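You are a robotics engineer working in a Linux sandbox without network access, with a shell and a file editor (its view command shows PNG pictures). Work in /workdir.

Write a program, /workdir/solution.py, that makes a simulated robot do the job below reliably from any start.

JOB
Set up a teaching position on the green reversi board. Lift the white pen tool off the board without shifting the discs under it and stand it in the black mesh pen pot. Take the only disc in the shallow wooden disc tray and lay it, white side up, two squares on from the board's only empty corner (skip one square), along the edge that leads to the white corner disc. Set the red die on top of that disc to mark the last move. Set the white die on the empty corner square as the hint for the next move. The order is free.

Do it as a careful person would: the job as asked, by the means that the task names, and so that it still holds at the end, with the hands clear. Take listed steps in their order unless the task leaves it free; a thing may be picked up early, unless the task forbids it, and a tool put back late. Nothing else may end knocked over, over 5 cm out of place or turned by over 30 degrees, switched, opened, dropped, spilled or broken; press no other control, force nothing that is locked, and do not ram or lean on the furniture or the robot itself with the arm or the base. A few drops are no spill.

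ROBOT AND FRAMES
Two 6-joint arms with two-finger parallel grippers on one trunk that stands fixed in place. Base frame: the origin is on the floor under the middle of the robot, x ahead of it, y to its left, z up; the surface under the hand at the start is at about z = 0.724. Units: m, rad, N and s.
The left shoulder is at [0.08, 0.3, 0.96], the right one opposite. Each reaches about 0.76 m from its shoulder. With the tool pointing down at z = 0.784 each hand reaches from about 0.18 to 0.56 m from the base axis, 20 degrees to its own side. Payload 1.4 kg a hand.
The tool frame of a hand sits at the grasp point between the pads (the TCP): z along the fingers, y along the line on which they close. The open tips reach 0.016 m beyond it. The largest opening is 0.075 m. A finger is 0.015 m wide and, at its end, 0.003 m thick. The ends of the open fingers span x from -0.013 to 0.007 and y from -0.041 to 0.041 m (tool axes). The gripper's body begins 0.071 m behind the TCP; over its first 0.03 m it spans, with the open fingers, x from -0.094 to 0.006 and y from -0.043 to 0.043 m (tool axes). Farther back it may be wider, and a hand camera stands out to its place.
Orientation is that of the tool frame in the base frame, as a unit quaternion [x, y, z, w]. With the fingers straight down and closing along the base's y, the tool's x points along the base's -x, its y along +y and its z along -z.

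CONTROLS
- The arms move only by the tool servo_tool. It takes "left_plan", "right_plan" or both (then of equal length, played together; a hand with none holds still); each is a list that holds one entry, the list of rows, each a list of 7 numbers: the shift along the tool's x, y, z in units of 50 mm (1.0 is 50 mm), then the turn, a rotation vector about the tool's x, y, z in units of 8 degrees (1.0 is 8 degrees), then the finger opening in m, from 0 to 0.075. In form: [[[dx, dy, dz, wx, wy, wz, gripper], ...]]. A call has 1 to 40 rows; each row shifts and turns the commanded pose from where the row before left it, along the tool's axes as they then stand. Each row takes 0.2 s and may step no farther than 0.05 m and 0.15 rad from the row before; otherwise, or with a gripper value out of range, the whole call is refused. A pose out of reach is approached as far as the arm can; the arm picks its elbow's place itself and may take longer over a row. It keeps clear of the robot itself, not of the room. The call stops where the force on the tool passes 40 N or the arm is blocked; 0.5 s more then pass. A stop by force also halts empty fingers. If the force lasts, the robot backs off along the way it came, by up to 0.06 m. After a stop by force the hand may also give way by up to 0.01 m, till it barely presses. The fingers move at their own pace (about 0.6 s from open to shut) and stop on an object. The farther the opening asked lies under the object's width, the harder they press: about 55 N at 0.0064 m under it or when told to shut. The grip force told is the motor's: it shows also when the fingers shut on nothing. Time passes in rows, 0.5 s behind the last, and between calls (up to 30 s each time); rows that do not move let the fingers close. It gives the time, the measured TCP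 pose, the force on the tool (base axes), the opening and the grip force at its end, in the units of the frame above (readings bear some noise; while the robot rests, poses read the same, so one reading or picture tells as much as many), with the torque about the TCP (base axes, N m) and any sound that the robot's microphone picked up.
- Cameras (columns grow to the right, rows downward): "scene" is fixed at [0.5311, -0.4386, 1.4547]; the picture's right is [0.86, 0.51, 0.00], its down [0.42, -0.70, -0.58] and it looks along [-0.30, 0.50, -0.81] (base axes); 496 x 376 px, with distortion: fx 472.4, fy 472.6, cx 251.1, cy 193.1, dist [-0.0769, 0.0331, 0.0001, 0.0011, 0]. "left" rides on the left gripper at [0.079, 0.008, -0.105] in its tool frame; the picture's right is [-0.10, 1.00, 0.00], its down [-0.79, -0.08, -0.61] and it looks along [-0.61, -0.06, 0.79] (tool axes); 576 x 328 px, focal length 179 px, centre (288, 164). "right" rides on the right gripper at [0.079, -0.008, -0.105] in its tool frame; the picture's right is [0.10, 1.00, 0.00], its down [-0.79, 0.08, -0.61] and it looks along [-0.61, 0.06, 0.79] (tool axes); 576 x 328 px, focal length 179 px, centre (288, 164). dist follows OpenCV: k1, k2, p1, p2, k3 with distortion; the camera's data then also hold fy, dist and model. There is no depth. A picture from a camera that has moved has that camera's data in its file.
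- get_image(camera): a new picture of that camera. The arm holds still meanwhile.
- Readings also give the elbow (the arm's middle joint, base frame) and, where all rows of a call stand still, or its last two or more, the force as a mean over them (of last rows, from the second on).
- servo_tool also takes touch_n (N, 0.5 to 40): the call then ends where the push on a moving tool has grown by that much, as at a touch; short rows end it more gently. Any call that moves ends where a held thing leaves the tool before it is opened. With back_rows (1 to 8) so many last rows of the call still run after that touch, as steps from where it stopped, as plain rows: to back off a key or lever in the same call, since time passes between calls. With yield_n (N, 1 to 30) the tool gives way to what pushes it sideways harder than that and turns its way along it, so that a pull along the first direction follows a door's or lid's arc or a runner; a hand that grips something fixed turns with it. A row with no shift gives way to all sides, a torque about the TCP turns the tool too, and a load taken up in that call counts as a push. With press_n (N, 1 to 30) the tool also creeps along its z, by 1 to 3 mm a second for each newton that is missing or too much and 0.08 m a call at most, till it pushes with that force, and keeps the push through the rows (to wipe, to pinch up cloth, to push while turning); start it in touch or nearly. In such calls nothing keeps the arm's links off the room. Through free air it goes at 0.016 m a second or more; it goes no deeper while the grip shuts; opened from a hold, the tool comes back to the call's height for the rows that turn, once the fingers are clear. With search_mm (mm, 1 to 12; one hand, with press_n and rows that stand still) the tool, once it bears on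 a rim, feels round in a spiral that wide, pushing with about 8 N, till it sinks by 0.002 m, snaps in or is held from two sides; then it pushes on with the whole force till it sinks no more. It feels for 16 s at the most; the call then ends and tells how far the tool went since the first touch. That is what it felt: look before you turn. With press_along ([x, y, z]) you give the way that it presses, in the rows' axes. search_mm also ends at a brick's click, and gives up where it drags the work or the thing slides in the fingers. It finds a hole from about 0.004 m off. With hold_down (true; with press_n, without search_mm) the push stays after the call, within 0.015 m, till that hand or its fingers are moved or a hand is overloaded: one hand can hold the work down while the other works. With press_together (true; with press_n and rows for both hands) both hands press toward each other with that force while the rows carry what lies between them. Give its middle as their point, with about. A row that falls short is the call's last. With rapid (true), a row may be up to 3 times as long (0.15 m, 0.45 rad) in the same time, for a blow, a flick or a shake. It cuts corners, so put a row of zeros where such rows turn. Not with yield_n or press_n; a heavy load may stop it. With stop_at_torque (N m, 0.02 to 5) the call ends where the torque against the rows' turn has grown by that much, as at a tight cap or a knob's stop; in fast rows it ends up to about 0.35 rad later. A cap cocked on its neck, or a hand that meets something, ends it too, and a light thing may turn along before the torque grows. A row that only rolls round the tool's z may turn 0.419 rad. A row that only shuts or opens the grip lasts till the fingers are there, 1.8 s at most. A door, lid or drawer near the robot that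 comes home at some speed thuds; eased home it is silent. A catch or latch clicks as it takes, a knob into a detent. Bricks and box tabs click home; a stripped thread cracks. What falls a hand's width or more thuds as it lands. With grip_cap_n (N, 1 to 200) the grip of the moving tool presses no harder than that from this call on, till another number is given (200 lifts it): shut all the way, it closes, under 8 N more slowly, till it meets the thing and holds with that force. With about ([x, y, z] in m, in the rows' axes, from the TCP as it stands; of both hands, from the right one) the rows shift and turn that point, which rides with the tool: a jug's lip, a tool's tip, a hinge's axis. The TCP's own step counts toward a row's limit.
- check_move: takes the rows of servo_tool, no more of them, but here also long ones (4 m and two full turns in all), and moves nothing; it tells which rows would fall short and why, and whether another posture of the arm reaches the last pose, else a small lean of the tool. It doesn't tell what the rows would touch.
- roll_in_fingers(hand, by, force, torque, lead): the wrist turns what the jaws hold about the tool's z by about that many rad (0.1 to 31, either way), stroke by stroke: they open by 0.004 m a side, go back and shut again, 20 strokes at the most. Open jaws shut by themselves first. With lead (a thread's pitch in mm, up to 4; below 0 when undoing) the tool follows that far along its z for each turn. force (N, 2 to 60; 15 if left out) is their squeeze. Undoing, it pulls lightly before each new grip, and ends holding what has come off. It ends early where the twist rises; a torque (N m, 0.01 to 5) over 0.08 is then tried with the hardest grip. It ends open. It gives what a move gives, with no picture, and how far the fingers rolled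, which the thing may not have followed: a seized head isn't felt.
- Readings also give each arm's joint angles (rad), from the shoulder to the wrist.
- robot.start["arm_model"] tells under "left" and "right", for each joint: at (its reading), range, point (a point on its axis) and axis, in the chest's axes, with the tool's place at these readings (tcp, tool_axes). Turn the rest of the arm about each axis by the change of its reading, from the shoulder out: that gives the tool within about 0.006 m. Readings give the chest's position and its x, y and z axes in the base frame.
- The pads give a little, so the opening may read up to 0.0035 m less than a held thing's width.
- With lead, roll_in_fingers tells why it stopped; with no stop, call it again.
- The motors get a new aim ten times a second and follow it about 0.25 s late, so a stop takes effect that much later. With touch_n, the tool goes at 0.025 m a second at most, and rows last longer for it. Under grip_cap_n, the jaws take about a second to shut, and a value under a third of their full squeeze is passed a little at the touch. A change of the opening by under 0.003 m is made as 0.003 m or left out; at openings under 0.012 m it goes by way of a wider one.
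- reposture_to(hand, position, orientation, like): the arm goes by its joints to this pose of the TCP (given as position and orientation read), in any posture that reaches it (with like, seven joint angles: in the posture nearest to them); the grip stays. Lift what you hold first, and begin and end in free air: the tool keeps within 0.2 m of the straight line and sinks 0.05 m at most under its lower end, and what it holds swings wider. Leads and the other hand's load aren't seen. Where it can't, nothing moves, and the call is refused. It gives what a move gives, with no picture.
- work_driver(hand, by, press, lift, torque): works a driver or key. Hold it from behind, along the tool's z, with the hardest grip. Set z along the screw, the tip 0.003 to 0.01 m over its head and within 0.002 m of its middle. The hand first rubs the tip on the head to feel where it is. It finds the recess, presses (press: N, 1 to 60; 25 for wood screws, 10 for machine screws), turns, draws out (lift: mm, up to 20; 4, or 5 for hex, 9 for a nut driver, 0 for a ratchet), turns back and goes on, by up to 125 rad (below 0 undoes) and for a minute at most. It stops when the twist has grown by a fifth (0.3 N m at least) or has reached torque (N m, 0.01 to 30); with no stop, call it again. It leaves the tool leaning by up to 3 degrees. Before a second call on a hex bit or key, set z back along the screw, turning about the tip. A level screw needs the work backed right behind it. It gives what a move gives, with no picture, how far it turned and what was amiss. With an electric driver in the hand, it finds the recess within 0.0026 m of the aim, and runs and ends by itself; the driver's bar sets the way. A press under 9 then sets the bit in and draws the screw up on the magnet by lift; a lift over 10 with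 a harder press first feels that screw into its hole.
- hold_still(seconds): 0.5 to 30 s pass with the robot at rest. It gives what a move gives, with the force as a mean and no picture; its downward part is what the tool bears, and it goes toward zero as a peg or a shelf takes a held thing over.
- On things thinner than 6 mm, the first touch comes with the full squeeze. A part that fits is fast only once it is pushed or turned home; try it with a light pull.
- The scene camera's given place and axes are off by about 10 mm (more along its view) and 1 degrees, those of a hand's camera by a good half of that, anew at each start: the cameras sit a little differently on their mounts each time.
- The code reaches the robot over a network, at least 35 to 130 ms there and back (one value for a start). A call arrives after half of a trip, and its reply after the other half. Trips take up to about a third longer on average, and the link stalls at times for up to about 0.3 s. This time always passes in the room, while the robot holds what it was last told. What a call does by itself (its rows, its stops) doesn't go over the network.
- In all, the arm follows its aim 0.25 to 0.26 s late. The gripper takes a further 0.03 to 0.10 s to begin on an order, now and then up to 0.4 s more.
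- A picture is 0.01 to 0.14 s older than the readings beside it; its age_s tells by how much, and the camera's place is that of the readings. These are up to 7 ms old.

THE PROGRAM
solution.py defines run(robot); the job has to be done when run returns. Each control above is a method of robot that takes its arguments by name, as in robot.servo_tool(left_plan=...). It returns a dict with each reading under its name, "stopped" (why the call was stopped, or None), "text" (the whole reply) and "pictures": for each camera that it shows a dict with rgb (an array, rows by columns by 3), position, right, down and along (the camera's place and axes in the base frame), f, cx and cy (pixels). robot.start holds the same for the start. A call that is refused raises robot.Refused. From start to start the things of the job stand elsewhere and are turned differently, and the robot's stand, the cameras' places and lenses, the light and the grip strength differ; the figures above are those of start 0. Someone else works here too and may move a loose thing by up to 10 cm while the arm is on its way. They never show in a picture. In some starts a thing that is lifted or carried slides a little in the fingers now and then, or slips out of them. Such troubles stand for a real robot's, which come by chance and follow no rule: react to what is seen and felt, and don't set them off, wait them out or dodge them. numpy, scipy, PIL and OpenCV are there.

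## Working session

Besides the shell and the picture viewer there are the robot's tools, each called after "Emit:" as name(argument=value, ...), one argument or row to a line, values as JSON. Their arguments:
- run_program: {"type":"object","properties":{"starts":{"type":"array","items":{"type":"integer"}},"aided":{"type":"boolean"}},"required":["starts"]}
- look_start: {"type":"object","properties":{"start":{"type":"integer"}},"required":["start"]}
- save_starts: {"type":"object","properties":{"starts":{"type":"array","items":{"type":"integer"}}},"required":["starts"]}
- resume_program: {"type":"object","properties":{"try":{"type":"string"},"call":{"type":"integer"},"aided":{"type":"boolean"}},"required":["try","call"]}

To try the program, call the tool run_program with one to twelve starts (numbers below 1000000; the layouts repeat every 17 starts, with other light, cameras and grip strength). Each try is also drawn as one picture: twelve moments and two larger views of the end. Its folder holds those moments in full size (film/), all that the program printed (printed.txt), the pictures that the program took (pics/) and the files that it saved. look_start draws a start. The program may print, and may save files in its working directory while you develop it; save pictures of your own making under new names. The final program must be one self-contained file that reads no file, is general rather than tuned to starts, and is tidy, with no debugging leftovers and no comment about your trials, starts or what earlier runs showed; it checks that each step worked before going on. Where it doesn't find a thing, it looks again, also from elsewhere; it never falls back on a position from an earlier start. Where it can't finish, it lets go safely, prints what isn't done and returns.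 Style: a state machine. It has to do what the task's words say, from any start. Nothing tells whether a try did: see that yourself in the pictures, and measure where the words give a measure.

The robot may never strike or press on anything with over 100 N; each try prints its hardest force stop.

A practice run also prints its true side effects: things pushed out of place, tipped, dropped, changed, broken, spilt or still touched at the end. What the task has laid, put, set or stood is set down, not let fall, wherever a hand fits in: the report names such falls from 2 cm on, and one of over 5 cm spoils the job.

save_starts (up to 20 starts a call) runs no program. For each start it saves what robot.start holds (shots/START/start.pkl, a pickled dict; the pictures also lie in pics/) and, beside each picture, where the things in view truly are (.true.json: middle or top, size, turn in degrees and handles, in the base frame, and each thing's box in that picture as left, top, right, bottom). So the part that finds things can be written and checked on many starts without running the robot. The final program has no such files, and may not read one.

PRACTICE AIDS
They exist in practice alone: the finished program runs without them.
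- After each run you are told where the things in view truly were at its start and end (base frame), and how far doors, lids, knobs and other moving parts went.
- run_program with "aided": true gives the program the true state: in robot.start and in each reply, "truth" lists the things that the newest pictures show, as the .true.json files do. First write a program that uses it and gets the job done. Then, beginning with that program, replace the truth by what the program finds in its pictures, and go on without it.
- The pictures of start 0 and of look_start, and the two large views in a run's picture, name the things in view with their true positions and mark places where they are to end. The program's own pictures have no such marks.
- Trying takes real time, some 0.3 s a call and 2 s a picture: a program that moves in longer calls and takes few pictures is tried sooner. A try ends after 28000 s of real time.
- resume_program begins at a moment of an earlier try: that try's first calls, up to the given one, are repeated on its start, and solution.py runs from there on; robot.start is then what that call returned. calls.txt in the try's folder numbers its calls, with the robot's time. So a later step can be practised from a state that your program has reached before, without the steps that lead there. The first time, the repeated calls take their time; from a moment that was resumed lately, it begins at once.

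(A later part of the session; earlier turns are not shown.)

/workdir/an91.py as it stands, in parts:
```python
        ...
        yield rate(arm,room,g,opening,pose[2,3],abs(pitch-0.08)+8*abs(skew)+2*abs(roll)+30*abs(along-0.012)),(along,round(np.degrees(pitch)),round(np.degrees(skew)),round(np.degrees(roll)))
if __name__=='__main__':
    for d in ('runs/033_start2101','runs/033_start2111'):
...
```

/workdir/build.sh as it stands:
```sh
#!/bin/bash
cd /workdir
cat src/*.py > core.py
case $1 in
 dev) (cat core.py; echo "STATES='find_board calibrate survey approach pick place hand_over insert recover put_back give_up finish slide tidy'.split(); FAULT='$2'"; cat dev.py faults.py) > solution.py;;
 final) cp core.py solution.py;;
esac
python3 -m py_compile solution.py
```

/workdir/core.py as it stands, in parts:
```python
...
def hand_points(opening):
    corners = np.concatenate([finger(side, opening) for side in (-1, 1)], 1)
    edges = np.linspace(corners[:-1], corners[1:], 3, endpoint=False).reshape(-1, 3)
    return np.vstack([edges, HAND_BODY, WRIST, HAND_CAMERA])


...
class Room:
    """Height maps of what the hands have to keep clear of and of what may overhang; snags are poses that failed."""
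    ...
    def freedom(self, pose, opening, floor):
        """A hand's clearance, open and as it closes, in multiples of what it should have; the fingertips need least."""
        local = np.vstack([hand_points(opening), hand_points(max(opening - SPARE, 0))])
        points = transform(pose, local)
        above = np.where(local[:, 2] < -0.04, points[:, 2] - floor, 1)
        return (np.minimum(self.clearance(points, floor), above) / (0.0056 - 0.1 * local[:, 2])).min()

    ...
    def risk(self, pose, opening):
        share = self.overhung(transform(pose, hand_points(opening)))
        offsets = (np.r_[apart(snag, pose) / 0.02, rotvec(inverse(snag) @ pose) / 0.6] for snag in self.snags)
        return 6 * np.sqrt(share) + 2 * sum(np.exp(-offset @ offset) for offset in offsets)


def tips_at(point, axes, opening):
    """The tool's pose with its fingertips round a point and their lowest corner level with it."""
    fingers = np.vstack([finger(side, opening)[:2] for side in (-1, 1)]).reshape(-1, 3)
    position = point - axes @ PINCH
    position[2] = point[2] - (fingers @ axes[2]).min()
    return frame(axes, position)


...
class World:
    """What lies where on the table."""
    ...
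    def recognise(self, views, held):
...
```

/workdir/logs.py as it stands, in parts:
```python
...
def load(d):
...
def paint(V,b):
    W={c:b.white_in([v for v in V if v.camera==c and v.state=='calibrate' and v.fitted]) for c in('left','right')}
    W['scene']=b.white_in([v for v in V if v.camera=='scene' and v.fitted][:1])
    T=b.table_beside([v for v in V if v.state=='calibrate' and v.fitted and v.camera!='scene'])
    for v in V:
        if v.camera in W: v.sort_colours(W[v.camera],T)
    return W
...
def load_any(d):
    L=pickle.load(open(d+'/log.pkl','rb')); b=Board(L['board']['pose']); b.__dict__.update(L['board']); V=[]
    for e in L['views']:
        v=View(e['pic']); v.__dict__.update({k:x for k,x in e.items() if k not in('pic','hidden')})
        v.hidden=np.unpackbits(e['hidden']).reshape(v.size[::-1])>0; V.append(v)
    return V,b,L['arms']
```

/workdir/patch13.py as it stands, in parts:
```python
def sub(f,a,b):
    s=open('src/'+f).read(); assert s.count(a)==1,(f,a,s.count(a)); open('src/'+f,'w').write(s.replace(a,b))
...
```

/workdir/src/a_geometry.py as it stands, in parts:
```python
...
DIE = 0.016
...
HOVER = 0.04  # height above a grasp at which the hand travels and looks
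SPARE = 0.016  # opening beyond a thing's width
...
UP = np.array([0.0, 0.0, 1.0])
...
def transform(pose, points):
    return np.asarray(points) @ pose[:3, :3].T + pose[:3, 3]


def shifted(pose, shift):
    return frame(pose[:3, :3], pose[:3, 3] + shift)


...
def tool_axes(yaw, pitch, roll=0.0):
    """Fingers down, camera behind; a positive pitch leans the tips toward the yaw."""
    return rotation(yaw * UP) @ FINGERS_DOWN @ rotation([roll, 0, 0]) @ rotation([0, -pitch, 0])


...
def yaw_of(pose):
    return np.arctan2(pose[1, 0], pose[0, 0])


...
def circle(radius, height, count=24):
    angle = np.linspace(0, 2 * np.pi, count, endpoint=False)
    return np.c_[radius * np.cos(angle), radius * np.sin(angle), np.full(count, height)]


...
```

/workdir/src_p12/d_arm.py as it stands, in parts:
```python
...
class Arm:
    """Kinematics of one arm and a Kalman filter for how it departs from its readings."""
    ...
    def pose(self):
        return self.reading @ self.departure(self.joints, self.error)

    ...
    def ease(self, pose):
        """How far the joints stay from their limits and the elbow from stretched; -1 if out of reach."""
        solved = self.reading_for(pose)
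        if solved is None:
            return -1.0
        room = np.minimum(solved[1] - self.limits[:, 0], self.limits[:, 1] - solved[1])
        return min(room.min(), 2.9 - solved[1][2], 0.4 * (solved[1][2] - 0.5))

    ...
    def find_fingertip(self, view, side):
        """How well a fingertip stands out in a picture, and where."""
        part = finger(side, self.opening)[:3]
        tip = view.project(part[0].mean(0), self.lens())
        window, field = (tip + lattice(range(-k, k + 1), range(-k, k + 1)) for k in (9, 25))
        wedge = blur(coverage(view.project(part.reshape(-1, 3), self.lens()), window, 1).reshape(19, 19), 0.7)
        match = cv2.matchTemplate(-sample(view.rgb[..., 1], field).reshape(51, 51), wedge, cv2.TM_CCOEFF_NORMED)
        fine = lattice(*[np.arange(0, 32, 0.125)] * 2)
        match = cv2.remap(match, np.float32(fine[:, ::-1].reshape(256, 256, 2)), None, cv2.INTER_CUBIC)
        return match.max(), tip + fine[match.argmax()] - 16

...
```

Emit:
run_program(
  starts=[2119],
  aided=true,
)

```text
start 2119: the program ran to its end; ended at 54 s after 442 calls; force stops 0; side effects: none; picture: runs/039_start2119/film.png
truly, at the start (base frame, m): pen tool middle [0.369, -0.211, 0.76], turned -90.0 degrees; pen pot top [0.43, 0.29, 0.728], turned -90.0 degrees; reversi disc middle [0.34, 0.15, 0.733], turned -90.0 degrees; board square a six top [0.407, -0.043, 0.748], turned -90.0 degrees; dice middle [0.46, 0.186, 0.732], turned 8.0 degrees; dice middle [0.492, 0.029, 0.732], turned -72.0 degrees; board square a eight top [0.323, -0.043, 0.748], turned -90.0 degrees; pencil middle [0.447, 0.29, 0.801], turned -90.0 degrees; pen pot middle [0.43, 0.29, 0.773], turned -90.0 degrees; reversi disc middle [0.322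, -0.129, 0.751], turned 78.0 degrees; disc tray middle [0.34, 0.15, 0.733], turned -90.0 degrees; reversi disc middle [0.365, -0.083, 0.751], turned 179.0 degrees; reversi disc middle [0.363, -0.127, 0.751], turned -70.0 degrees; reversi disc middle [0.321, -0.168, 0.751], turned -171.0 degrees; reversi disc middle [0.364, -0.17, 0.751], turned 41.0 degrees; reversi disc middle [0.407, -0.126, 0.751], turned 142.0 degrees
truly, at the end (base frame, m): pen tool middle [0.369, -0.211, 0.76], turned -90.0 degrees; pen pot top [0.43, 0.29, 0.728], turned -90.0 degrees; reversi disc middle [0.34, 0.15, 0.733], turned -90.0 degrees; board square a six top [0.407, -0.043, 0.748], turned -90.0 degrees; dice middle [0.46, 0.186, 0.732], turned 8.0 degrees; dice middle [0.492, 0.029, 0.732], turned -72.0 degrees; board square a eight top [0.323, -0.043, 0.748], turned -90.0 degrees; reversi disc middle [0.325, -0.339, 0.751], turned 88.0 degrees; reversi disc middle [0.323, -0.294, 0.751], turned 51.0 degrees; reversi disc middle [0.366, -0.34, 0.751], turned -77.0 degrees; reversi disc middle [0.365, -0.297, 0.751], turned 14.0 degrees; reversi disc middle [0.321, -0.253, 0.751], turned -23.0 degrees; pencil middle [0.447, 0.29, 0.801], turned -90.0 degrees; reversi disc middle [0.41, -0.337, 0.751], turned -114.0 degrees; reversi disc middle [0.407, -0.295, 0.751], turned -97.0 degrees; reversi disc middle [0.367, -0.251, 0.751], turned -134.0 degrees
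```

```bash
cd /workdir && ./build.sh dev "" && cat > an96.py <<'EOF'
from logs import *
import re,collections
O=pickle.load(open('runs/039_start2119/body.pkl','rb'))
print(collections.Counter(re.sub(r'[\d.]+','N',o[5].split('\n')[-1] if 0 else '|'.join(l for l in o[5].split('\n') if not l.startswith(('left_','right_','chest','time'))))[:110] for o in O).most_common(6))
F=[]
for name,reading,j,pts,n,text,ypr in O:
    bad="robot's body" in text
    hp=transform(reading,hand_points(0.03)); fore=np.linspace(pts[2],pts[3],12); up=np.linspace(pts[1],pts[2],12)
    F.append((bad,name=='left',np.hypot(*hp[:,:2].T).min(),hp[:,0].min(),np.hypot(*fore[:,:2].T).min(),pts[3][0],pts[3][2],np.hypot(*up[:,:2].T).min(),*ypr))
F=np.array(F); names='left handr handx forer wx wz upr yaw pitch roll'.split()
print(F[:,0].sum(),len(F))
for k,nm in enumerate(names,1):
    print(nm,np.percentile(F[F[:,0]>0,k],[0,10,50,90,100]).round(3).tolist(),np.percentile(F[F[:,0]==0,k],[0,2,10,50,100]).round(3).tolist())
import matplotlib; matplotlib.use('Agg'); import matplotlib.pyplot as plt
f,a=plt.subplots(1,3,figsize=(13,4))
for ax,(i,j) in zip(a,[(3,4),(5,6),(3,5)]): ax.scatter(F[:,i],F[:,j],c=F[:,0],s=9,cmap='bwr'); ax.set_xlabel(names[i-1]); ax.set_ylabel(names[j-1])
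plt.tight_layout(); plt.savefig('v/m.png',dpi=80)
EOF
python3 an96.py
```

```text
[('every row is in reach', 409), ("right hand would fall short: row N, N, N, N (row N: the arm would meet the robot's body; short by N m and N ra", 4), ("right hand would fall short: row N, N, N, N, N (row N: the arm would meet the robot's body; short by N m and N", 4), ("left hand would fall short: row N, N (row N: the arm would meet the robot's body; short by N m and N rad; no c", 3), ("right hand would fall short: row N, N, N (row N: the arm would meet the robot's body; short by N m and N rad; ", 3), ("right hand would fall short: row N, N (row N: the arm would meet the robot's body; short by N m and N rad; no ", 3)]
31.0 440
left [0.0, 0.0, 0.0, 1.0, 1.0] [0.0, 0.0, 0.0, 1.0, 1.0]
handr [0.122, 0.128, 0.146, 0.179, 0.226] [0.123, 0.159, 0.18, 0.233, 0.334]
handx [0.112, 0.119, 0.132, 0.152, 0.172] [0.123, 0.147, 0.169, 0.223, 0.328]
forer [0.142, 0.151, 0.194, 0.238, 0.248] [0.141, 0.173, 0.195, 0.238, 0.348]
wx [0.165, 0.181, 0.21, 0.237, 0.25] [0.178, 0.207, 0.243, 0.311, 0.483]
wz [0.941, 0.973, 1.0, 1.036, 1.059] [0.934, 0.96, 0.983, 1.022, 1.083]
upr [0.143, 0.158, 0.217, 0.256, 0.278] [0.146, 0.178, 0.197, 0.238, 0.301]
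yaw [-2.655, -0.429, -0.007, 0.651, 2.696] [-2.763, -2.559, -1.972, 0.052, 2.706]
pitch [-0.568, -0.105, 0.64, 0.777, 0.79] [-0.595, -0.548, -0.338, 0.201, 0.794]
roll [-0.376, -0.327, 0.008, 0.318, 0.376] [-0.4, -0.388, -0.315, -0.071, 0.396]Traceback (most recent call last):
  File "/workdir/an96.py", line 14, in <module>
    import matplotlib; matplotlib.use('Agg'); import matplotlib.pyplot as plt
    ^^^^^^^^^^^^^^^^^
ModuleNotFoundError: No module named 'matplotlib'
```

```bash
cd /workdir && sed -i '/^import matplotlib/,$d' an96.py && cat >> an96.py <<'EOF'
img=np.full((420,1260,3),255,np.uint8)
for k,(i,j) in enumerate([(3,4),(5,6),(3,5)]):
    lo,hi=F[:,[i,j]].min(0),np.percentile(F[:,[i,j]],[70,100],axis=0).diagonal()
    for f in F:
        u=(f[[i,j]]-lo)/(hi-lo)
        if u[0]<=1: cv2.circle(img,(int(k*420+20+u[0]*380),int(400-u[1]*380)),3,(0,0,255) if f[0] else (255,120,0),-1 if f[1] else 1)
    cv2.putText(img,'%s %.3f-%.3f  %s %.3f-%.3f'%(names[i-1],lo[0],hi[0],names[j-1],lo[1],hi[1]),(k*420+5,14),0,0.5,(0,0,0),1)
cv2.imwrite('v/m.png',img)
for t in (0.15,0.16,0.17,0.175,0.18): print(t,'missed',int(((F[:,3]>t)&(F[:,0]>0)).sum()),'lost',int(((F[:,3]<t)&(F[:,0]==0)).sum()))
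for t in (0.22,0.24,0.25,0.26): print(t,'missed',int(((F[:,5]>t)&(F[:,0]>0)).sum()),'lost',int(((F[:,5]<t)&(F[:,0]==0)).sum()))
EOF
python3 an96.py | tail -9
```

```text
0.15 missed 5 lost 11
0.16 missed 2 lost 26
0.17 missed 1 lost 43
0.175 missed 0 lost 52
0.18 missed 0 lost 62
0.22 missed 12 lost 14
0.24 missed 3 lost 39
0.25 missed 1 lost 53
0.26 missed 0 lost 74
```

View /workdir/v/m.png

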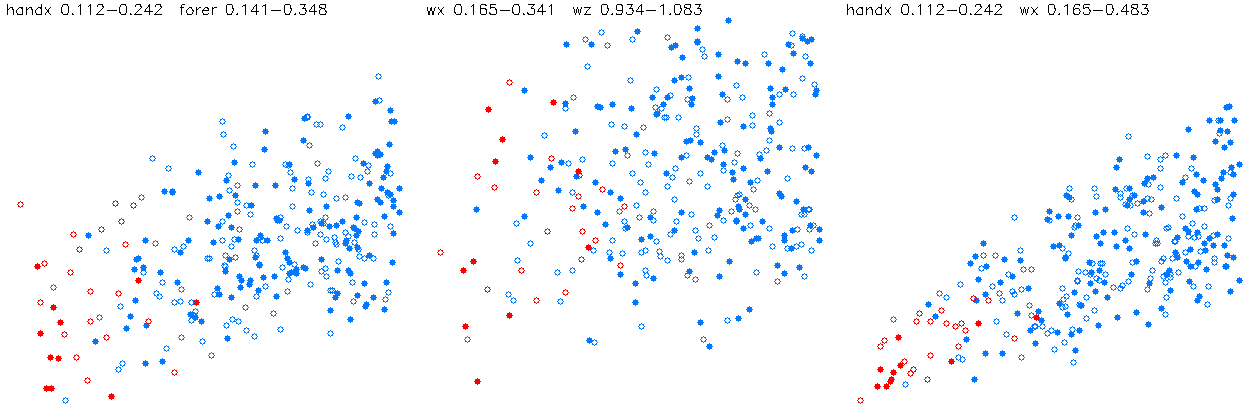

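```bash
cd /workdir && grep -l "meet the other arm" runs/*/trace.txt | tail -3; sed -n '/def reading_for/,/^$/p;/def bearing/,/^$/p' src/d_arm.py; cat > an97.py <<'EOF'
from logs import *
cv2.setNumThreads(1)
def rebuild(d,nth=0,after=0):
    V,b,A=load_any(d); arms={}
    for h in A:
        a=Arm.__new__(Arm); a.__dict__.update(A[h]); arms[h]=a
    paint(V,b); w=World(b)
    groups=[]; 
    for v in V:
        if v.state=='survey' and v.call>=after:
            if v.camera=='scene' or not groups: groups.append([])
            groups[-1].append(v)
    w.recognise(groups[nth],None)
    return w,arms,groups[nth]
if __name__=='__main__':
    w,arms,G=rebuild('runs/038_start2122',2); print({n:(p[:3,3]*1e3).round().tolist() for n,p in w.where.items()}); print(arms['left'].limits.round(2).tolist(),arms['left'].home.round(2).tolist()); print('pencil',w.pencil[[0,-1]]*1e3,'yaw',np.degrees(yaw_of(w.where['red die'])))
    pickle.dump((w,arms),open('w2122.pkl','wb'))
    room=w.room('red die'); pose=w.where['red die']; arm=arms['left']; op=DIE+SPARE
    for pitch in (-38,-30,-20,-10,0,14,26,38):
        r=[]
        for turn,roll in itertools.product(range(0,360,15),range(-32,33,8)):
            g=tips_at(pose[:3,3]+0.0025*UP,tool_axes(yaw_of(pose)+np.radians(turn),np.radians(pitch),np.radians(roll)),op)
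            f=room.freedom(g,op,pose[2,3])
            if f>0.2: r.append((round(min(f,9),2),round(arm.ease(g),2),round(arm.ease(shifted(g,HOVER*UP)),2),round(room.risk(g,op),2),round((np.degrees(yaw_of(pose))+turn+180)%360-180),roll))
        ok=[x for x in r if x[1]>0.02 and x[2]>0.02]
        print(pitch,len(r),len(ok),str(sorted(ok)[::-1][:4]).replace('np.float64','').replace('np.float32',''))
    H=np.clip(room.height/0.12*255,0,255).astype(np.uint8); O=np.clip(room.overhangs/0.12*255,0,255).astype(np.uint8)
    img=np.dstack([H,H,np.maximum(H,O)]); c=((pose[:2,3]-Room.CORNER)/Room.CELL).astype(int); cv2.circle(img,tuple(map(int,c)),3,(0,255,0),-1)
    cv2.imwrite('v/m.png',cv2.resize(img[180:380,60:250].transpose(1,0,2)[::-1,::-1],None,fx=3,fy=3,interpolation=0))
EOF
python3 an97.py
```

```text
runs/019_start131/trace.txt
runs/019_start133/trace.txt
    def reading_for(self, pose, seed=None, margin=0.06):
        """The reading at which the tool truly has this pose and its joint angles, or None."""
        joints = self.joints if seed is None else seed
        for _ in range(2):
            reading = pose @ inverse(self.departure(joints, self.error))
            joints = self.solve(reading, joints, margin)
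            if joints is None:
                return None
        return reading, joints

    def bearing(self, point):
        return np.arctan2(point[1] - self.points[0, 1], point[0] - self.points[0, 0])

{'pot': [481.0, 296.0, 723.0], 'tray': [392.0, 155.0, 723.0], 'bottle': [611.0, 175.0, 723.0], 'red die': [551.0, 292.0, 723.0], 'pen': [418.0, -207.0, 754.0], 'disc': [461.0, -39.0, 747.0], 'white die': [554.0, 180.0, 723.0]}
[[-2.58, 3.02], [-1.54, 2.06], [0.03, 3.05], [-1.54, 1.54], [0.03, 3.11], [-2.06, 2.06]] [0.47, 0.16, 1.58, 1.41, 1.57, 0.47]
pencil [[-31.    0.    4. ]
 [ 68.2  -0.  148.2]] yaw 28.536951538104788
-38 0 0 []
-30 0 0 []
-20 0 0 []
-10 0 0 []
0 0 0 []
14 0 0 []
26 0 0 []
38 0 0 []
```

View /workdir/v/m.png

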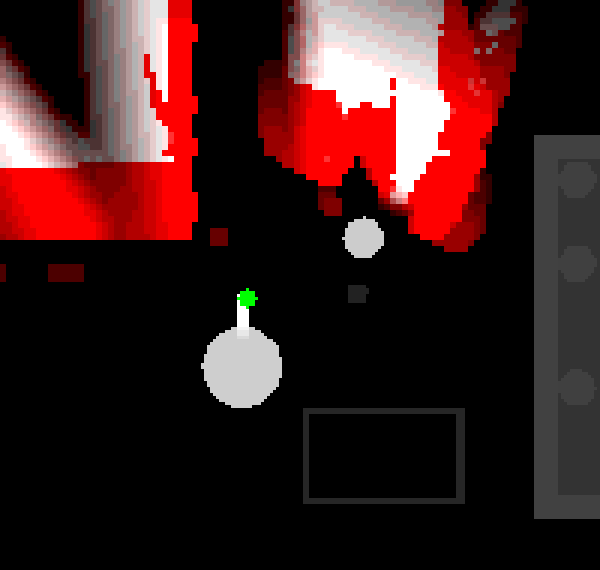

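```bash
cd /workdir && wc -l src/*.py && cat build.sh && cat src/a_geometry.py src/b_view.py
```

```text
  134 src/a_geometry.py
  119 src/b_view.py
  254 src/c_board.py
  251 src/d_arm.py
   89 src/e_rig.py
   71 src/f_things.py
  233 src/g1_room.py
  246 src/g2_see.py
  370 src/h_job.py
 1767 total
#!/bin/bash
cd /workdir
cat src/*.py > core.py
case $1 in
 dev) (cat core.py; echo "STATES='find_board calibrate survey approach pick place hand_over insert recover put_back give_up finish slide tidy'.split(); FAULT='$2'"; cat dev.py faults.py) > solution.py;;
 final) cp core.py solution.py;;
esac
python3 -m py_compile solution.py
"""Set up a reversi teaching position with a two-armed robot.

The board's grid is the yardstick: every picture that shows it corrects a model of
where the hands and cameras truly are. A state machine surveys the table, does the
next open step, and surveys again until the position stands.
"""
import copy
import functools
import itertools

import cv2
import numpy as np
from scipy.optimize import minimize
from scipy.spatial.distance import cdist
from scipy.spatial.transform import Rotation

# Sizes of the things, in m.
TABLE_GUESS = 0.724
SQUARE = 0.042
BOARD_HEIGHT, BOARD_HALF, BOARD_RIM = 0.024, 0.190, 0.007
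TRAY_HALF, TRAY_HEIGHT, TRAY_FLOOR, TRAY_WALL = np.array([0.08, 0.0475]), 0.018, 0.0055, 0.005
DISC_RADIUS, DISC_HEIGHT = 0.017, 0.0063
DIE = 0.016
PEN_HALF, PEN_WIDTH, PEN_HEIGHT, PEN_SCREW = 0.0675, 0.012, 0.011, 0.01
POT_RADIUS, POT_FOOT_RADIUS, POT_HEIGHT, POT_FLOOR = 0.039, 0.035, 0.097, 0.004
PENCIL_LENGTH = 0.175
BOTTLE_RADIUS, BOTTLE_HEIGHT = 0.019, 0.096

WORK_RADIUS = 0.68  # from the base axis
HOVER = 0.04  # height above a grasp at which the hand travels and looks
SPARE = 0.016  # opening beyond a thing's width
HAND_OVER_OPENING = 0.05
# Turn, pitch and roll of the tool in rad, and its height over the board in m.
CALIBRATION_VIEWS = [(0.0, 0.25, 0.0, 0.2), (0.8, 0.1, 0.2, 0.17), (-0.9, 0.45, -0.2, 0.17), (0.3, 0.55, 0.0, 0.1)]
# Arm, bearing from its shoulder in rad and distance in m of the spots that are looked at.
SURVEY_VIEWS = [("left", 0.05, 0.36), ("left", -0.35, 0.44), ("left", -0.7, 0.33), ("right", 0.95, 0.44),
                ("right", 0.4, 0.36), ("right", 0.0, 0.42), ("left", 0.4, 0.44), ("left", -1.0, 0.46)]
BOARD_VIEWS = [None, ("left", -0.6, 0.42), ("right", 0.4, 0.42), ("left", -1.0, 0.46)]  # None: the fixed camera
TRIES, TROUBLES, REPAIRS = 7, 20, 8  # for one thing, in all, and of knocked discs after a fall

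UP = np.array([0.0, 0.0, 1.0])
FINGERS_DOWN = np.diag([-1.0, 1.0, -1.0])


class Trouble(Exception):
    """A step went wrong in a way that another try may mend."""


# ---------------------------------------------------------------- geometry

def rotation(vector):
    return cv2.Rodrigues(np.asarray(vector, float))[0]


def rotvec(matrix):
    return Rotation.from_matrix(matrix[:3, :3]).as_rotvec()


def frame(axes, origin):
    pose = np.eye(4)
    pose[:3, :3], pose[:3, 3] = axes, origin
    return pose


def inverse(pose):
    return frame(pose[:3, :3].T, -pose[:3, :3].T @ pose[:3, 3])


def twist(six):
    return frame(rotation(six[3:]), six[:3])


def untwist(pose):
    return np.r_[pose[:3, 3], rotvec(pose)]


def transform(pose, points):
    return np.asarray(points) @ pose[:3, :3].T + pose[:3, 3]


def shifted(pose, shift):
    return frame(pose[:3, :3], pose[:3, 3] + shift)


def heading(angle):
    return np.array([np.cos(angle), np.sin(angle), 0.0])


def tool_axes(yaw, pitch, roll=0.0):
    """Fingers down, camera behind; a positive pitch leans the tips toward the yaw."""
    return rotation(yaw * UP) @ FINGERS_DOWN @ rotation([roll, 0, 0]) @ rotation([0, -pitch, 0])


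def upright(position, yaw=0.0):
    return frame(rotation(yaw * UP), position)


def yaw_of(pose):
    return np.arctan2(pose[1, 0], pose[0, 0])


def unit(vector):
    return vector / np.linalg.norm(vector)


def apart(first, second):
    """The level distance of two poses."""
    return np.linalg.norm(first[:2, 3] - second[:2, 3])


def lattice(*axes):
    return np.stack(np.meshgrid(*axes, indexing="ij"), -1).reshape(-1, len(axes))


def box(half, height):
    return lattice([-half[0], half[0]], [-half[1], half[1]], [0, height])


def circle(radius, height, count=24):
    angle = np.linspace(0, 2 * np.pi, count, endpoint=False)
    return np.c_[radius * np.cos(angle), radius * np.sin(angle), np.full(count, height)]


def best(options):
    """The best of these (rating, value) pairs, or None."""
    rated = [option for option in options if option[0] is not None]
    return max(rated, key=lambda option: option[0]) if rated else None


def jacobian(function, size, step=1e-5):
    base = function(np.zeros(size))
    return base, np.array([(function(d) - base) / step for d in np.eye(size) * step]).T


# ---------------------------------------------------------------- pictures

def camera_pose(picture):
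    axes = np.array([picture["right"], picture["down"], picture["along"]]).T
    return frame(Rotation.from_matrix(axes).as_matrix(), picture["position"])


def sample(image, pixels, outside=0.0):
    """The image's values at any array of pixel positions."""
    flat = np.asarray(pixels, np.float32).reshape(-1, 2)
    block = np.zeros((len(flat) // 1024 + 1, 1024, 2), np.float32)
    block.reshape(-1, 2)[:len(flat)] = flat
    values = cv2.remap(image, block, None, cv2.INTER_LINEAR, borderMode=cv2.BORDER_CONSTANT,
                       borderValue=[outside] * 4)
    return values.reshape((-1,) + image.shape[2:])[:len(flat)].reshape(np.shape(pixels)[:-1] + image.shape[2:])


def ramp(values, low, high):
    return np.clip((values - low) / (high - low), 0, 1).astype(np.float32)


def blur(image, sigma):
    return cv2.GaussianBlur(image, (0, 0), sigma)


def beyond(corners, pixels):
    """How far each pixel lies outside the convex hull of these corners."""
    hull = cv2.convexHull(corners.astype(np.float32))[:, 0]
    edge = np.roll(hull, -1, 0) - hull
    normal = edge[:, ::-1] * np.float32([1, -1]) / (np.linalg.norm(edge, axis=1)[:, None] + 1e-9)
    return (normal @ np.float32(pixels).T - (hull * normal).sum(1)[:, None]).max(0)


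def coverage(corners, pixels, softness):
    """How much of each pixel lies in the convex hull of these corners."""
    return np.clip(0.5 - beyond(corners, pixels) / softness, 0, 1)


def fill(image, corners, value):
    hull = cv2.convexHull(np.round(corners * 8).astype(np.int32))
    return cv2.fillConvexPoly(image, hull, value, shift=3)


class View:
    """A picture with its camera."""

    def __init__(self, picture):
        self.rgb = np.asarray(picture["rgb"], np.float32)
        self.size = np.array(self.rgb.shape[1::-1])
        self.focal = np.array([picture["f"], picture.get("fy", picture["f"])])
        self.centre = np.array([picture["cx"], picture["cy"]]) - 0.5
        self.distortion = np.array(picture.get("dist", np.zeros(5)), float)
        self.given = camera_pose(picture)
        self.pose = self.given.copy()
        self.fitted, self.hidden = False, np.zeros(self.size[::-1], bool)  # tied to the board; behind the arms
        red, green, blue = np.moveaxis(blur(self.rgb, 0.6), 2, 0)
        self.green = (ramp((np.minimum(green, 1.4 * blue) - red) / (red + green + blue + 40), 0.04, 0.10)
                      * ramp(1.35 * green - blue, 0, 15))

    def sort_colours(self, white, table):
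        """How surely each pixel shows each colour, given this camera's white and some points on the table."""
        rgb = blur(self.rgb, 0.5) / np.float32(white)
        rgb /= np.percentile(rgb.mean(2), 96)
        red, green, blue = np.moveaxis(rgb, 2, 0)
        most, coolness = rgb.max(2), blue / (red + 0.01)
        spots = self.project(table)
        wood = sample(coolness, spots)[sample(red, spots) > 0.7]
        wood = np.clip(np.percentile(wood, 60), 0.62, 0.85) if len(wood) > 200 else 0.73
        paleness = (coolness - wood) / (1 - wood)
        reddish = ramp((red - 1.9 * green + 0.9 * blue) / (red + green + blue + 0.6), 0.03, 0.09)
        wooden = ramp(red, 0.3, 0.45) * (1 - reddish)
        self.colours = {
            "white": ramp(paleness, 0.3, 0.65) * ramp(red / (most + 0.01), 0.7, 0.85) * ramp(blue, 0.35, 0.65),
            "red": reddish,
            "black": ramp(most, 0.55, 0.35),
            "amber": ramp(coolness / wood - 0.5 * red, 0.42, 0.3) * wooden,
            "wood": ramp(paleness, 0.4, 0.2) * wooden,
            "green": ramp((green - red) / (most + 0.1), -0.03, 0.08),
        }

    def project(self, points, pose=None):
        pose = self.pose if pose is None else pose
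        local = (np.asarray(points) - pose[:3, 3]) @ pose[:3, :3]
        x, y = np.moveaxis(local[..., :2] / np.maximum(local[..., 2:], 1e-3), -1, 0)
        if self.distortion.any():
            k1, k2, p1, p2, k3 = self.distortion
            r = np.minimum(x * x + y * y, 2)
            scale = 1 + r * (k1 + r * (k2 + r * k3))
            x, y = (x * scale + 2 * p1 * x * y + p2 * (r + 2 * x * x),
                    y * scale + 2 * p2 * x * y + p1 * (r + 2 * y * y))
        return np.clip(np.stack([x, y], -1) * self.focal + self.centre, -5000, 5000)

    def rays(self, pixels):
        flat = (np.asarray(pixels, float) - self.centre) / self.focal
        if self.distortion.any():
            flat = cv2.undistortPoints(flat.reshape(-1, 1, 2), np.eye(3), self.distortion).reshape(flat.shape)
        return np.concatenate([flat, np.ones(flat.shape[:-1] + (1,))], -1)

    def ground(self, pixels, height):
        """Where the pixels' rays meet a level plane."""
        rays = self.rays(pixels) @ self.pose[:3, :3].T
        return self.pose[:3, 3] + rays * (height - self.pose[2, 3]) / np.minimum(rays[..., 2:], -1e-3)

    def scale(self, point):
        """Pixels to the metre at a point."""
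        return self.focal[0] / np.linalg.norm(self.pose[:3, 3] - point)

    def inside(self, pixels, margin=2):
        return ((pixels >= margin) & (pixels <= self.size - 1 - margin)).all(-1)

    def silhouette(self, solids, margin=0):
        mask = np.zeros(self.size[::-1], np.uint8)
        for solid in solids:
            ahead = solid[(solid - self.pose[:3, 3]) @ self.pose[:3, 2] > 0.04]
            if len(ahead) > 2:
                fill(mask, self.project(ahead), 1)
        return cv2.dilate(mask, np.ones((2 * margin + 1,) * 2)) > 0
```

```bash
cd /workdir && cat src/d_arm.py src/e_rig.py
```

```text
# ---------------------------------------------------------------- arms

# A finger's sections: z, x of its back and front edge, thickness.
FINGER = [(0.016, -0.0027, 0.0065, 0.0021), (0.004, -0.011, 0.007, 0.0038), (-0.006, -0.019, 0.007, 0.0057),
          (-0.014, -0.026, 0.007, 0.007), (-0.053, -0.05, 0.007, 0.024), (-0.071, -0.06, 0.007, 0.024)]
HAND_BODY = lattice(np.linspace(-0.094, 0.006, 6), np.linspace(-0.048, 0.048, 5), [-0.068, -0.101])
WRIST = np.vstack([circle(0.045, z, 10) for z in (-0.13, -0.16, -0.2)]) - [0.044, 0, 0]
HAND_CAMERA = lattice([0.03, 0.06, 0.1], [-0.025, 0, 0.025], [-0.13, -0.09])
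PINCH = np.array([0.0, 0.0, 0.012])
WIDE_OPEN = 0.075


def finger(side, opening):
    """The corners of a finger's sections in the tool frame."""
    return np.array([[(x, side * (opening / 2 + y), z) for x in (back, front) for y in (0, thickness)]
                     for z, back, front, thickness in FINGER])


def hand_points(opening):
    corners = np.concatenate([finger(side, opening) for side in (-1, 1)], 1)
    edges = np.linspace(corners[:-1], corners[1:], 3, endpoint=False).reshape(-1, 3)
    return np.vstack([edges, HAND_BODY, WRIST, HAND_CAMERA])


class Arm:
    """Kinematics of one arm and a Kalman filter for how it departs from its readings."""

    JOINTS = [0, 1, 3, 4, 5, 6]
    # The filter's state: the camera's mount, the joints' offsets and give, the shoulder's pose, and all else.
    MOUNT, OFFSET, FLEX, BASE, REST = slice(0, 6), slice(6, 12), slice(12, 18), slice(18, 24), slice(24, 30)
    ERROR = np.r_[[0] * 12, [0, 0.001, 0.0004, 0.008, 0.016, 0], [0, 0, 0, 0, -0.02, 0], [0] * 6]
    SPREAD = np.ravel([[0.005, 0.005, 0.011, 0.009, 0.009, 0.009], [0.005, 0.01, 0.01, 0.06, 0.05, 0.05],
                       [0, 0.0005, 0.0007, 0.004, 0.008, 0], [0.022, 0.022, 0.022, 0.005, 0.006, 0.02],
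                       [0.0006, 0.0006, 0.0006, 0.002, 0.002, 0.002]])
    LINK_WEIGHTS = np.array([14.4, 9.6, 4.6, 3.9, 6.9])
    PLAY = np.array([0.003, 0.0006, 0.0003, 0.0004, 0.0013, 0.0006])
    FRICTION = np.array([0.003, 0.012, 0.004, 0.003, 0.004, 0.004])

    def __init__(self, name, start):
        self.name = name
        model, chest = start["arm_model"][name], np.array(start["chest position"])
        self.home = np.array(model["at"])[self.JOINTS]
        self.limits = np.array(model["range"])[self.JOINTS]
        self.points = np.array(model["point"])[self.JOINTS] + chest
        self.axes = np.array(model["axis"])[self.JOINTS]
        self.axes /= np.linalg.norm(self.axes, axis=1)[:, None]
        self.tool = frame(Rotation.from_matrix(np.array(model["tool_axes"]).T).as_matrix(), model["tcp"] + chest)
        self.forget()
        self.joints, self.slack, self.sense = self.home.copy(), np.zeros(6), np.zeros(6)
        self.read(start)
        self.mount = inverse(self.reading) @ camera_pose(start["pictures"][name])
        self.command = self.reading.copy()
        self.grip, self.sag, self.pressing = min(self.opening, WIDE_OPEN), np.zeros(6), False

    def read(self, reply):
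        joints = np.array(reply[self.name + "_joint angles"])[self.JOINTS]
        moved = joints - self.joints
        self.slack = np.clip(self.slack - np.where(abs(moved) > 0.0015, moved, 0), -self.PLAY, self.PLAY)
        keep = np.ones(30)
        keep[self.REST] = np.exp(-np.linalg.norm(moved) / 0.4)
        self.error *= keep
        self.cover = self.cover * np.outer(keep, keep) + np.diag(self.SPREAD ** 2 * (1 - keep ** 2))
        self.joints = joints
        self.reading = frame(Rotation.from_quat(reply[self.name + "_orientation"]).as_matrix(),
                             reply[self.name + "_position"])
        self.opening = reply[self.name + "_opening"]
        self.force = np.array(reply[self.name + "_wrist_force"])

    def forget(self):
        self.error, self.cover = self.ERROR.copy(), np.diag(self.SPREAD ** 2)

    def chain(self, joints):
        """The tool's pose and the joints' points and axes."""
        turn, shift, points, axes = np.eye(3), np.zeros(3), [], []
        for point, axis, angle in zip(self.points, self.axes, joints - self.home):
            points.append(turn @ point + shift)
            axes.append(turn @ axis)
            turn = turn @ rotation(axis * angle)
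            shift = points[-1] - turn @ point
        return frame(turn, shift) @ self.tool, np.array(points), np.array(axes)

    def solve(self, pose, seed=None, margin=0.06):
        """Joint angles that read as this pose, or None."""
        joints = np.array(self.home if seed is None else seed)
        scale = np.array([1, 1, 1, 0.2, 0.2, 0.2])
        for _ in range(30):
            tool, points, axes = self.chain(joints)
            miss = np.r_[pose[:3, 3] - tool[:3, 3], rotvec(pose @ inverse(tool))] * scale
            if np.linalg.norm(miss) < 3e-4:
                return joints
            rates = np.c_[np.cross(axes, tool[:3, 3] - points), axes] * scale
            step = np.linalg.solve(rates @ rates.T + 1e-4 * np.eye(6), rates @ miss)
            moved = np.clip(joints + step * min(1, 0.5 / abs(step).max()),
                            self.limits[:, 0] + margin, self.limits[:, 1] - margin)
            if abs(moved - joints).max() < 2e-4:
                break
            joints = moved
        return None

    def departure(self, joints, error):
        """The true tool frame in the tool frame that is read."""
        tool, points, axes = self.chain(joints)
        middles = np.r_[(points[1:5] + points[2:]) / 2, [transform(tool, [-0.04, 0, -0.09])]]
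        carried = np.triu(np.ones((6, 5)), -1) * self.LINK_WEIGHTS
        lever = carried @ middles - carried.sum(1)[:, None] * points
        torque = axes[:, 1] * lever[:, 0] - axes[:, 0] * lever[:, 1]
        bent = self.chain(joints + error[self.OFFSET] + error[self.FLEX] * torque + self.slack)[0]
        foot = frame(np.eye(3), self.points[0])
        return inverse(tool) @ foot @ twist(error[self.BASE]) @ inverse(foot) @ bent @ twist(error[self.REST])

    @property
    def pose(self):
        return self.reading @ self.departure(self.joints, self.error)

    def lens(self, error=None):
        """The hand camera's true pose in the tool frame."""
        return self.mount @ twist((self.error if error is None else error)[self.MOUNT])

    def camera(self, given, error=None):
        error = self.error if error is None else error
        return given @ inverse(self.mount) @ self.departure(self.joints, error) @ self.lens(error)

    def camera_cover(self, given):
        seen = inverse(self.camera(given))
        rates = jacobian(lambda d: untwist(seen @ self.camera(given, self.error + d)), len(self.error))[1]
        return rates @ self.cover @ rates.T

    def learn(self, residual, noise, gate):
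        """Filter step on residual(error) = 0; an outlier is left out."""
        error = self.error.copy()
        for _ in range(2):
            miss, rates = jacobian(lambda d: residual(error + d), len(error))
            miss = miss + rates @ (self.error - error)
            weight = np.linalg.inv(rates @ self.cover @ rates.T + noise)
            gain = self.cover @ rates.T @ weight
            error = self.error - gain @ miss
        if miss @ weight @ miss > gate:
            return False
        self.error, self.cover = error, self.cover - gain @ rates @ self.cover
        return True

    def learn_camera(self, given, seen, information):
        noise = 1.5 * np.linalg.inv(information) + np.diag([0.0002] * 3 + [0.0007] * 3) ** 2
        return self.learn(lambda error: untwist(inverse(seen) @ self.camera(given, error)), noise, 60)

    def reading_for(self, pose, seed=None, margin=0.06):
        """The reading at which the tool truly has this pose and its joint angles, or None."""
        joints = self.joints if seed is None else seed
        for _ in range(2):
            reading = pose @ inverse(self.departure(joints, self.error))
            joints = self.solve(reading, joints, margin)
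            if joints is None:
                return None
        return reading, joints

    def bearing(self, point):
        return np.arctan2(point[1] - self.points[0, 1], point[0] - self.points[0, 0])

    def ease(self, pose):
        """How far the joints stay from their limits and the elbow from stretched; -1 if out of reach."""
        solved = self.reading_for(pose)
        if solved is None:
            return -1.0
        room = np.minimum(solved[1] - self.limits[:, 0], self.limits[:, 1] - solved[1])
        return min(room.min(), 2.9 - solved[1][2], 0.4 * (solved[1][2] - 0.5))

    def path(self, goals, step):
        """Readings and joint angles from here straight through these true poses, or None."""
        joints = self.solve(self.reading, self.joints, 0)
        path = [(self.reading, self.joints if joints is None else joints)]
        for goal in goals:
            first, last = path[-1], self.reading_for(goal, path[-1][1], 0.02)
            if last is None:
                return None
            count = max(np.linalg.norm(last[0][:3, 3] - first[0][:3, 3]) / step,
                        np.linalg.norm(last[1] - first[1]) / 0.11)
            for share in np.linspace(0, 1, int(count) + 2)[1:-1]:
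                joints = first[1] + share * (last[1] - first[1])
                swung = self.chain(joints)[0]
                straight = frame(swung[:3, :3], (first[0] + share * (last[0] - first[0]))[:3, 3])
                solved = self.solve(straight, joints, 0.02)
                path.append((swung, joints) if solved is None else (straight, solved))
            path.append(last)
        return path

    def climb(self, pose, height):
        """The poses that lead up to a height: straight up while the reach lasts, then toward the shoulder."""
        lift, back = (height - pose[2, 3]) * UP, -heading(self.bearing(pose[:3, 3]))
        if lift[2] <= 0:
            return []
        straight = [shifted(pose, share * lift) for share in (1, 0.8, 0.6, 0.4, 0.2)]
        slanted = [shifted(pose, lift + draw * back) for draw in np.arange(0.02, 0.15, 0.02)]
        bend, top = (next(filter(self.reading_for, way), pose) for way in (straight, slanted))
        return [bend] if bend is straight[0] else [bend, top]

    def drag(self, joints):
        """By how much friction makes the tool trail its command."""
        tool, points, axes = self.chain(joints)
        return self.FRICTION * self.sense @ np.c_[np.cross(axes, tool[:3, 3] - points), axes]

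    def commands(self, path):
        """The commands that lead the soft arm along a path."""
        lag = np.r_[self.command[:3, 3] - self.reading[:3, 3], rotvec(self.command @ inverse(self.reading))]
        most = np.repeat([0.03, 0.1], 3)
        if not self.pressing:
            self.sag = np.clip(lag - self.drag(path[0][1]), -most, most)
        for (_, before), (reading, joints) in zip(path, path[1:]):
            self.sense = np.clip(self.sense + (joints - before) / 0.004, -1, 1)
            lead = self.sag + self.drag(joints)
            yield frame(rotation(lead[3:]) @ reading[:3, :3], reading[:3, 3] + lead[:3])

    def rows(self, commands):
        rows = []
        for command in commands:
            step = inverse(self.command) @ command
            count = int(max(np.linalg.norm(step[:3, 3]) / 0.048, np.linalg.norm(rotvec(step)) / 0.14)) + 1
            turn = rotvec(step) / count
            rows += [[*(step[:3, 3] @ rotation(turn * k) / count / 0.05), *(turn / np.radians(8)), self.grip]
                     for k in range(count)]
            self.command = command
        return rows

    def solids(self):
        """The arm as convex sets of points."""
        pose, points = self.pose, self.chain(self.joints)[1]
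        fingers = [finger(side, self.opening) for side in (-1, 1)]
        hand = [part.reshape(-1, 3) for sections in fingers for part in (sections[:4], sections[3:])]
        hand += [np.vstack([sections[-1] for sections in fingers] + [HAND_BODY]), WRIST, HAND_CAMERA]
        bulk = lattice(*[[-0.05, 0.05]] * 3)
        return ([transform(pose, part) for part in hand]
                + [np.vstack([points[k] + bulk, points[k + 1] + bulk]) for k in range(5)])

    def find_fingertip(self, view, side):
        """How well a fingertip stands out in a picture, and where."""
        part = finger(side, self.opening)[:3]
        tip = view.project(part[0].mean(0), self.lens())
        window, field = (tip + lattice(range(-k, k + 1), range(-k, k + 1)) for k in (9, 25))
        wedge = blur(coverage(view.project(part.reshape(-1, 3), self.lens()), window, 1).reshape(19, 19), 0.7)
        match = cv2.matchTemplate(-sample(view.rgb[..., 1], field).reshape(51, 51), wedge, cv2.TM_CCOEFF_NORMED)
        fine = lattice(*[np.arange(0, 32, 0.125)] * 2)
        match = cv2.remap(match, np.float32(fine[:, ::-1].reshape(256, 256, 2)), None, cv2.INTER_CUBIC)
        return match.max(), tip + fine[match.argmax()] - 16

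    def learn_fingertips(self, views):
        """Ties the camera to the open fingertips, once each was seen before a plain background."""
        scores, seen = zip(*[best(self.find_fingertip(view, side) for view in views) for side in (-1, 1)])
        tips = [finger(side, self.opening)[0].mean(0) for side in (-1, 1)]
        return min(scores) > 1.02 - 0.009 * len(views) and self.learn(
            lambda error: (views[0].project(tips, self.lens(error)) - seen).ravel(), 0.3 ** 2 * np.eye(4), 40)


class Rig:
    """The robot: its two arms and its cameras."""

    def __init__(self, robot):
        self.robot = robot
        self.arms = {name: Arm(name, robot.start) for name in ("left", "right")}
        self.forget()

    def forget(self):
        """Drops all that was learnt from pictures."""
        self.board = self.scene_pose = self.bare_table = None
        self.whites = {}
        for arm in self.arms.values():
            arm.forget()

    def play(self, arm, rows, **options):
        for first in range(0, len(rows), 40):
            plan = [[[float(value) for value in row] for row in rows[first:first + 40]]]
            try:
                reply = self.robot.servo_tool(**{arm.name + "_plan": plan}, **options)
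            except self.robot.Refused as refusal:
                arm.command = arm.reading.copy()
                raise Trouble(f"a move was refused ({refusal})") from None
            for each in self.arms.values():
                each.read(reply)
            if reply["stopped"] or "out of reach" in reply["text"]:
                arm.command = arm.reading.copy()
                if reply["stopped"] or not np.allclose(np.array(rows)[:, :6], 0):
                    raise Trouble(reply["stopped"] or f"the {arm.name} arm fell short")

    def follow(self, arm, path):
        if path is None:
            raise Trouble(f"the {arm.name} arm can't reach")
        commands = list(arm.commands(path))
        self.play(arm, arm.rows(commands + 2 * commands[-1:]))
        if np.linalg.norm(arm.reading[:3, 3] - path[-1][0][:3, 3]) > 0.008:
            self.play(arm, arm.rows(3 * commands[-1:]))
        arm.pressing = arm.force[2] > 4 and arm.reading[2, 3] - path[-1][0][2, 3] > 0.001

    def move(self, arm, *goals, step=0.03):
        self.follow(arm, arm.path(goals, step))

    def settle(self, arm, goal, tolerance=0.002, tries=2):
        for _ in range(tries):
            if arm.pressing or np.linalg.norm(arm.pose[:3, 3] - goal[:3, 3]) < tolerance:
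                break
            self.move(arm, goal, step=0.01)

    def rub(self, arm, shift):
        """Shifts a hand that presses on something, leading it by as much as the friction asks."""
        goal = arm.pose[:3, 3] + shift
        for _ in range(int(np.linalg.norm(shift) / 0.004) + 7):
            lack = (goal - arm.pose[:3, 3]) * [1, 1, 0]
            if np.linalg.norm(lack) < 0.0012:
                break
            self.play(arm, arm.rows([shifted(arm.command, lack * min(0.8, 0.004 / np.linalg.norm(lack)))] * 2))
        arm.pressing = True

    def set_grip(self, arm, opening):
        """Moves the fingers and waits until they are there or rest on something."""
        arm.grip = opening
        for _ in range(4):
            before = arm.opening
            self.play(arm, arm.rows([arm.command] * 2), grip_cap_n=25)
            if min(abs(arm.opening - opening), abs(arm.opening - before)) < 0.0015:
                break

    def look(self, camera):
        """A new picture; the board's grid in it corrects the camera's pose."""
        view = View(self.robot.get_image(camera=camera)["pictures"][camera])
        if camera == "scene" and self.scene_pose is not None:
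            view.pose, view.fitted = self.scene_pose, True
        elif camera != "scene":
            arm = self.arms[camera]
            arm.reading = view.given @ inverse(arm.mount)
            view.pose = arm.camera(view.given)
            fit = self.board and self.board.match(view, arm.camera_cover(view.given))
            view.fitted = bool(fit) and arm.learn_camera(view.given, *fit)
            view.pose = arm.camera(view.given)
        view.hidden = view.silhouette([solid for arm in self.arms.values() for solid in arm.solids()], 2)
        if camera in self.whites:
            view.sort_colours(self.whites[camera], self.bare_table)
        return view

    def scene_views(self):
        """A picture of the fixed camera, if that is tied to the board."""
        return [] if self.scene_pose is None else [self.look("scene")]
```

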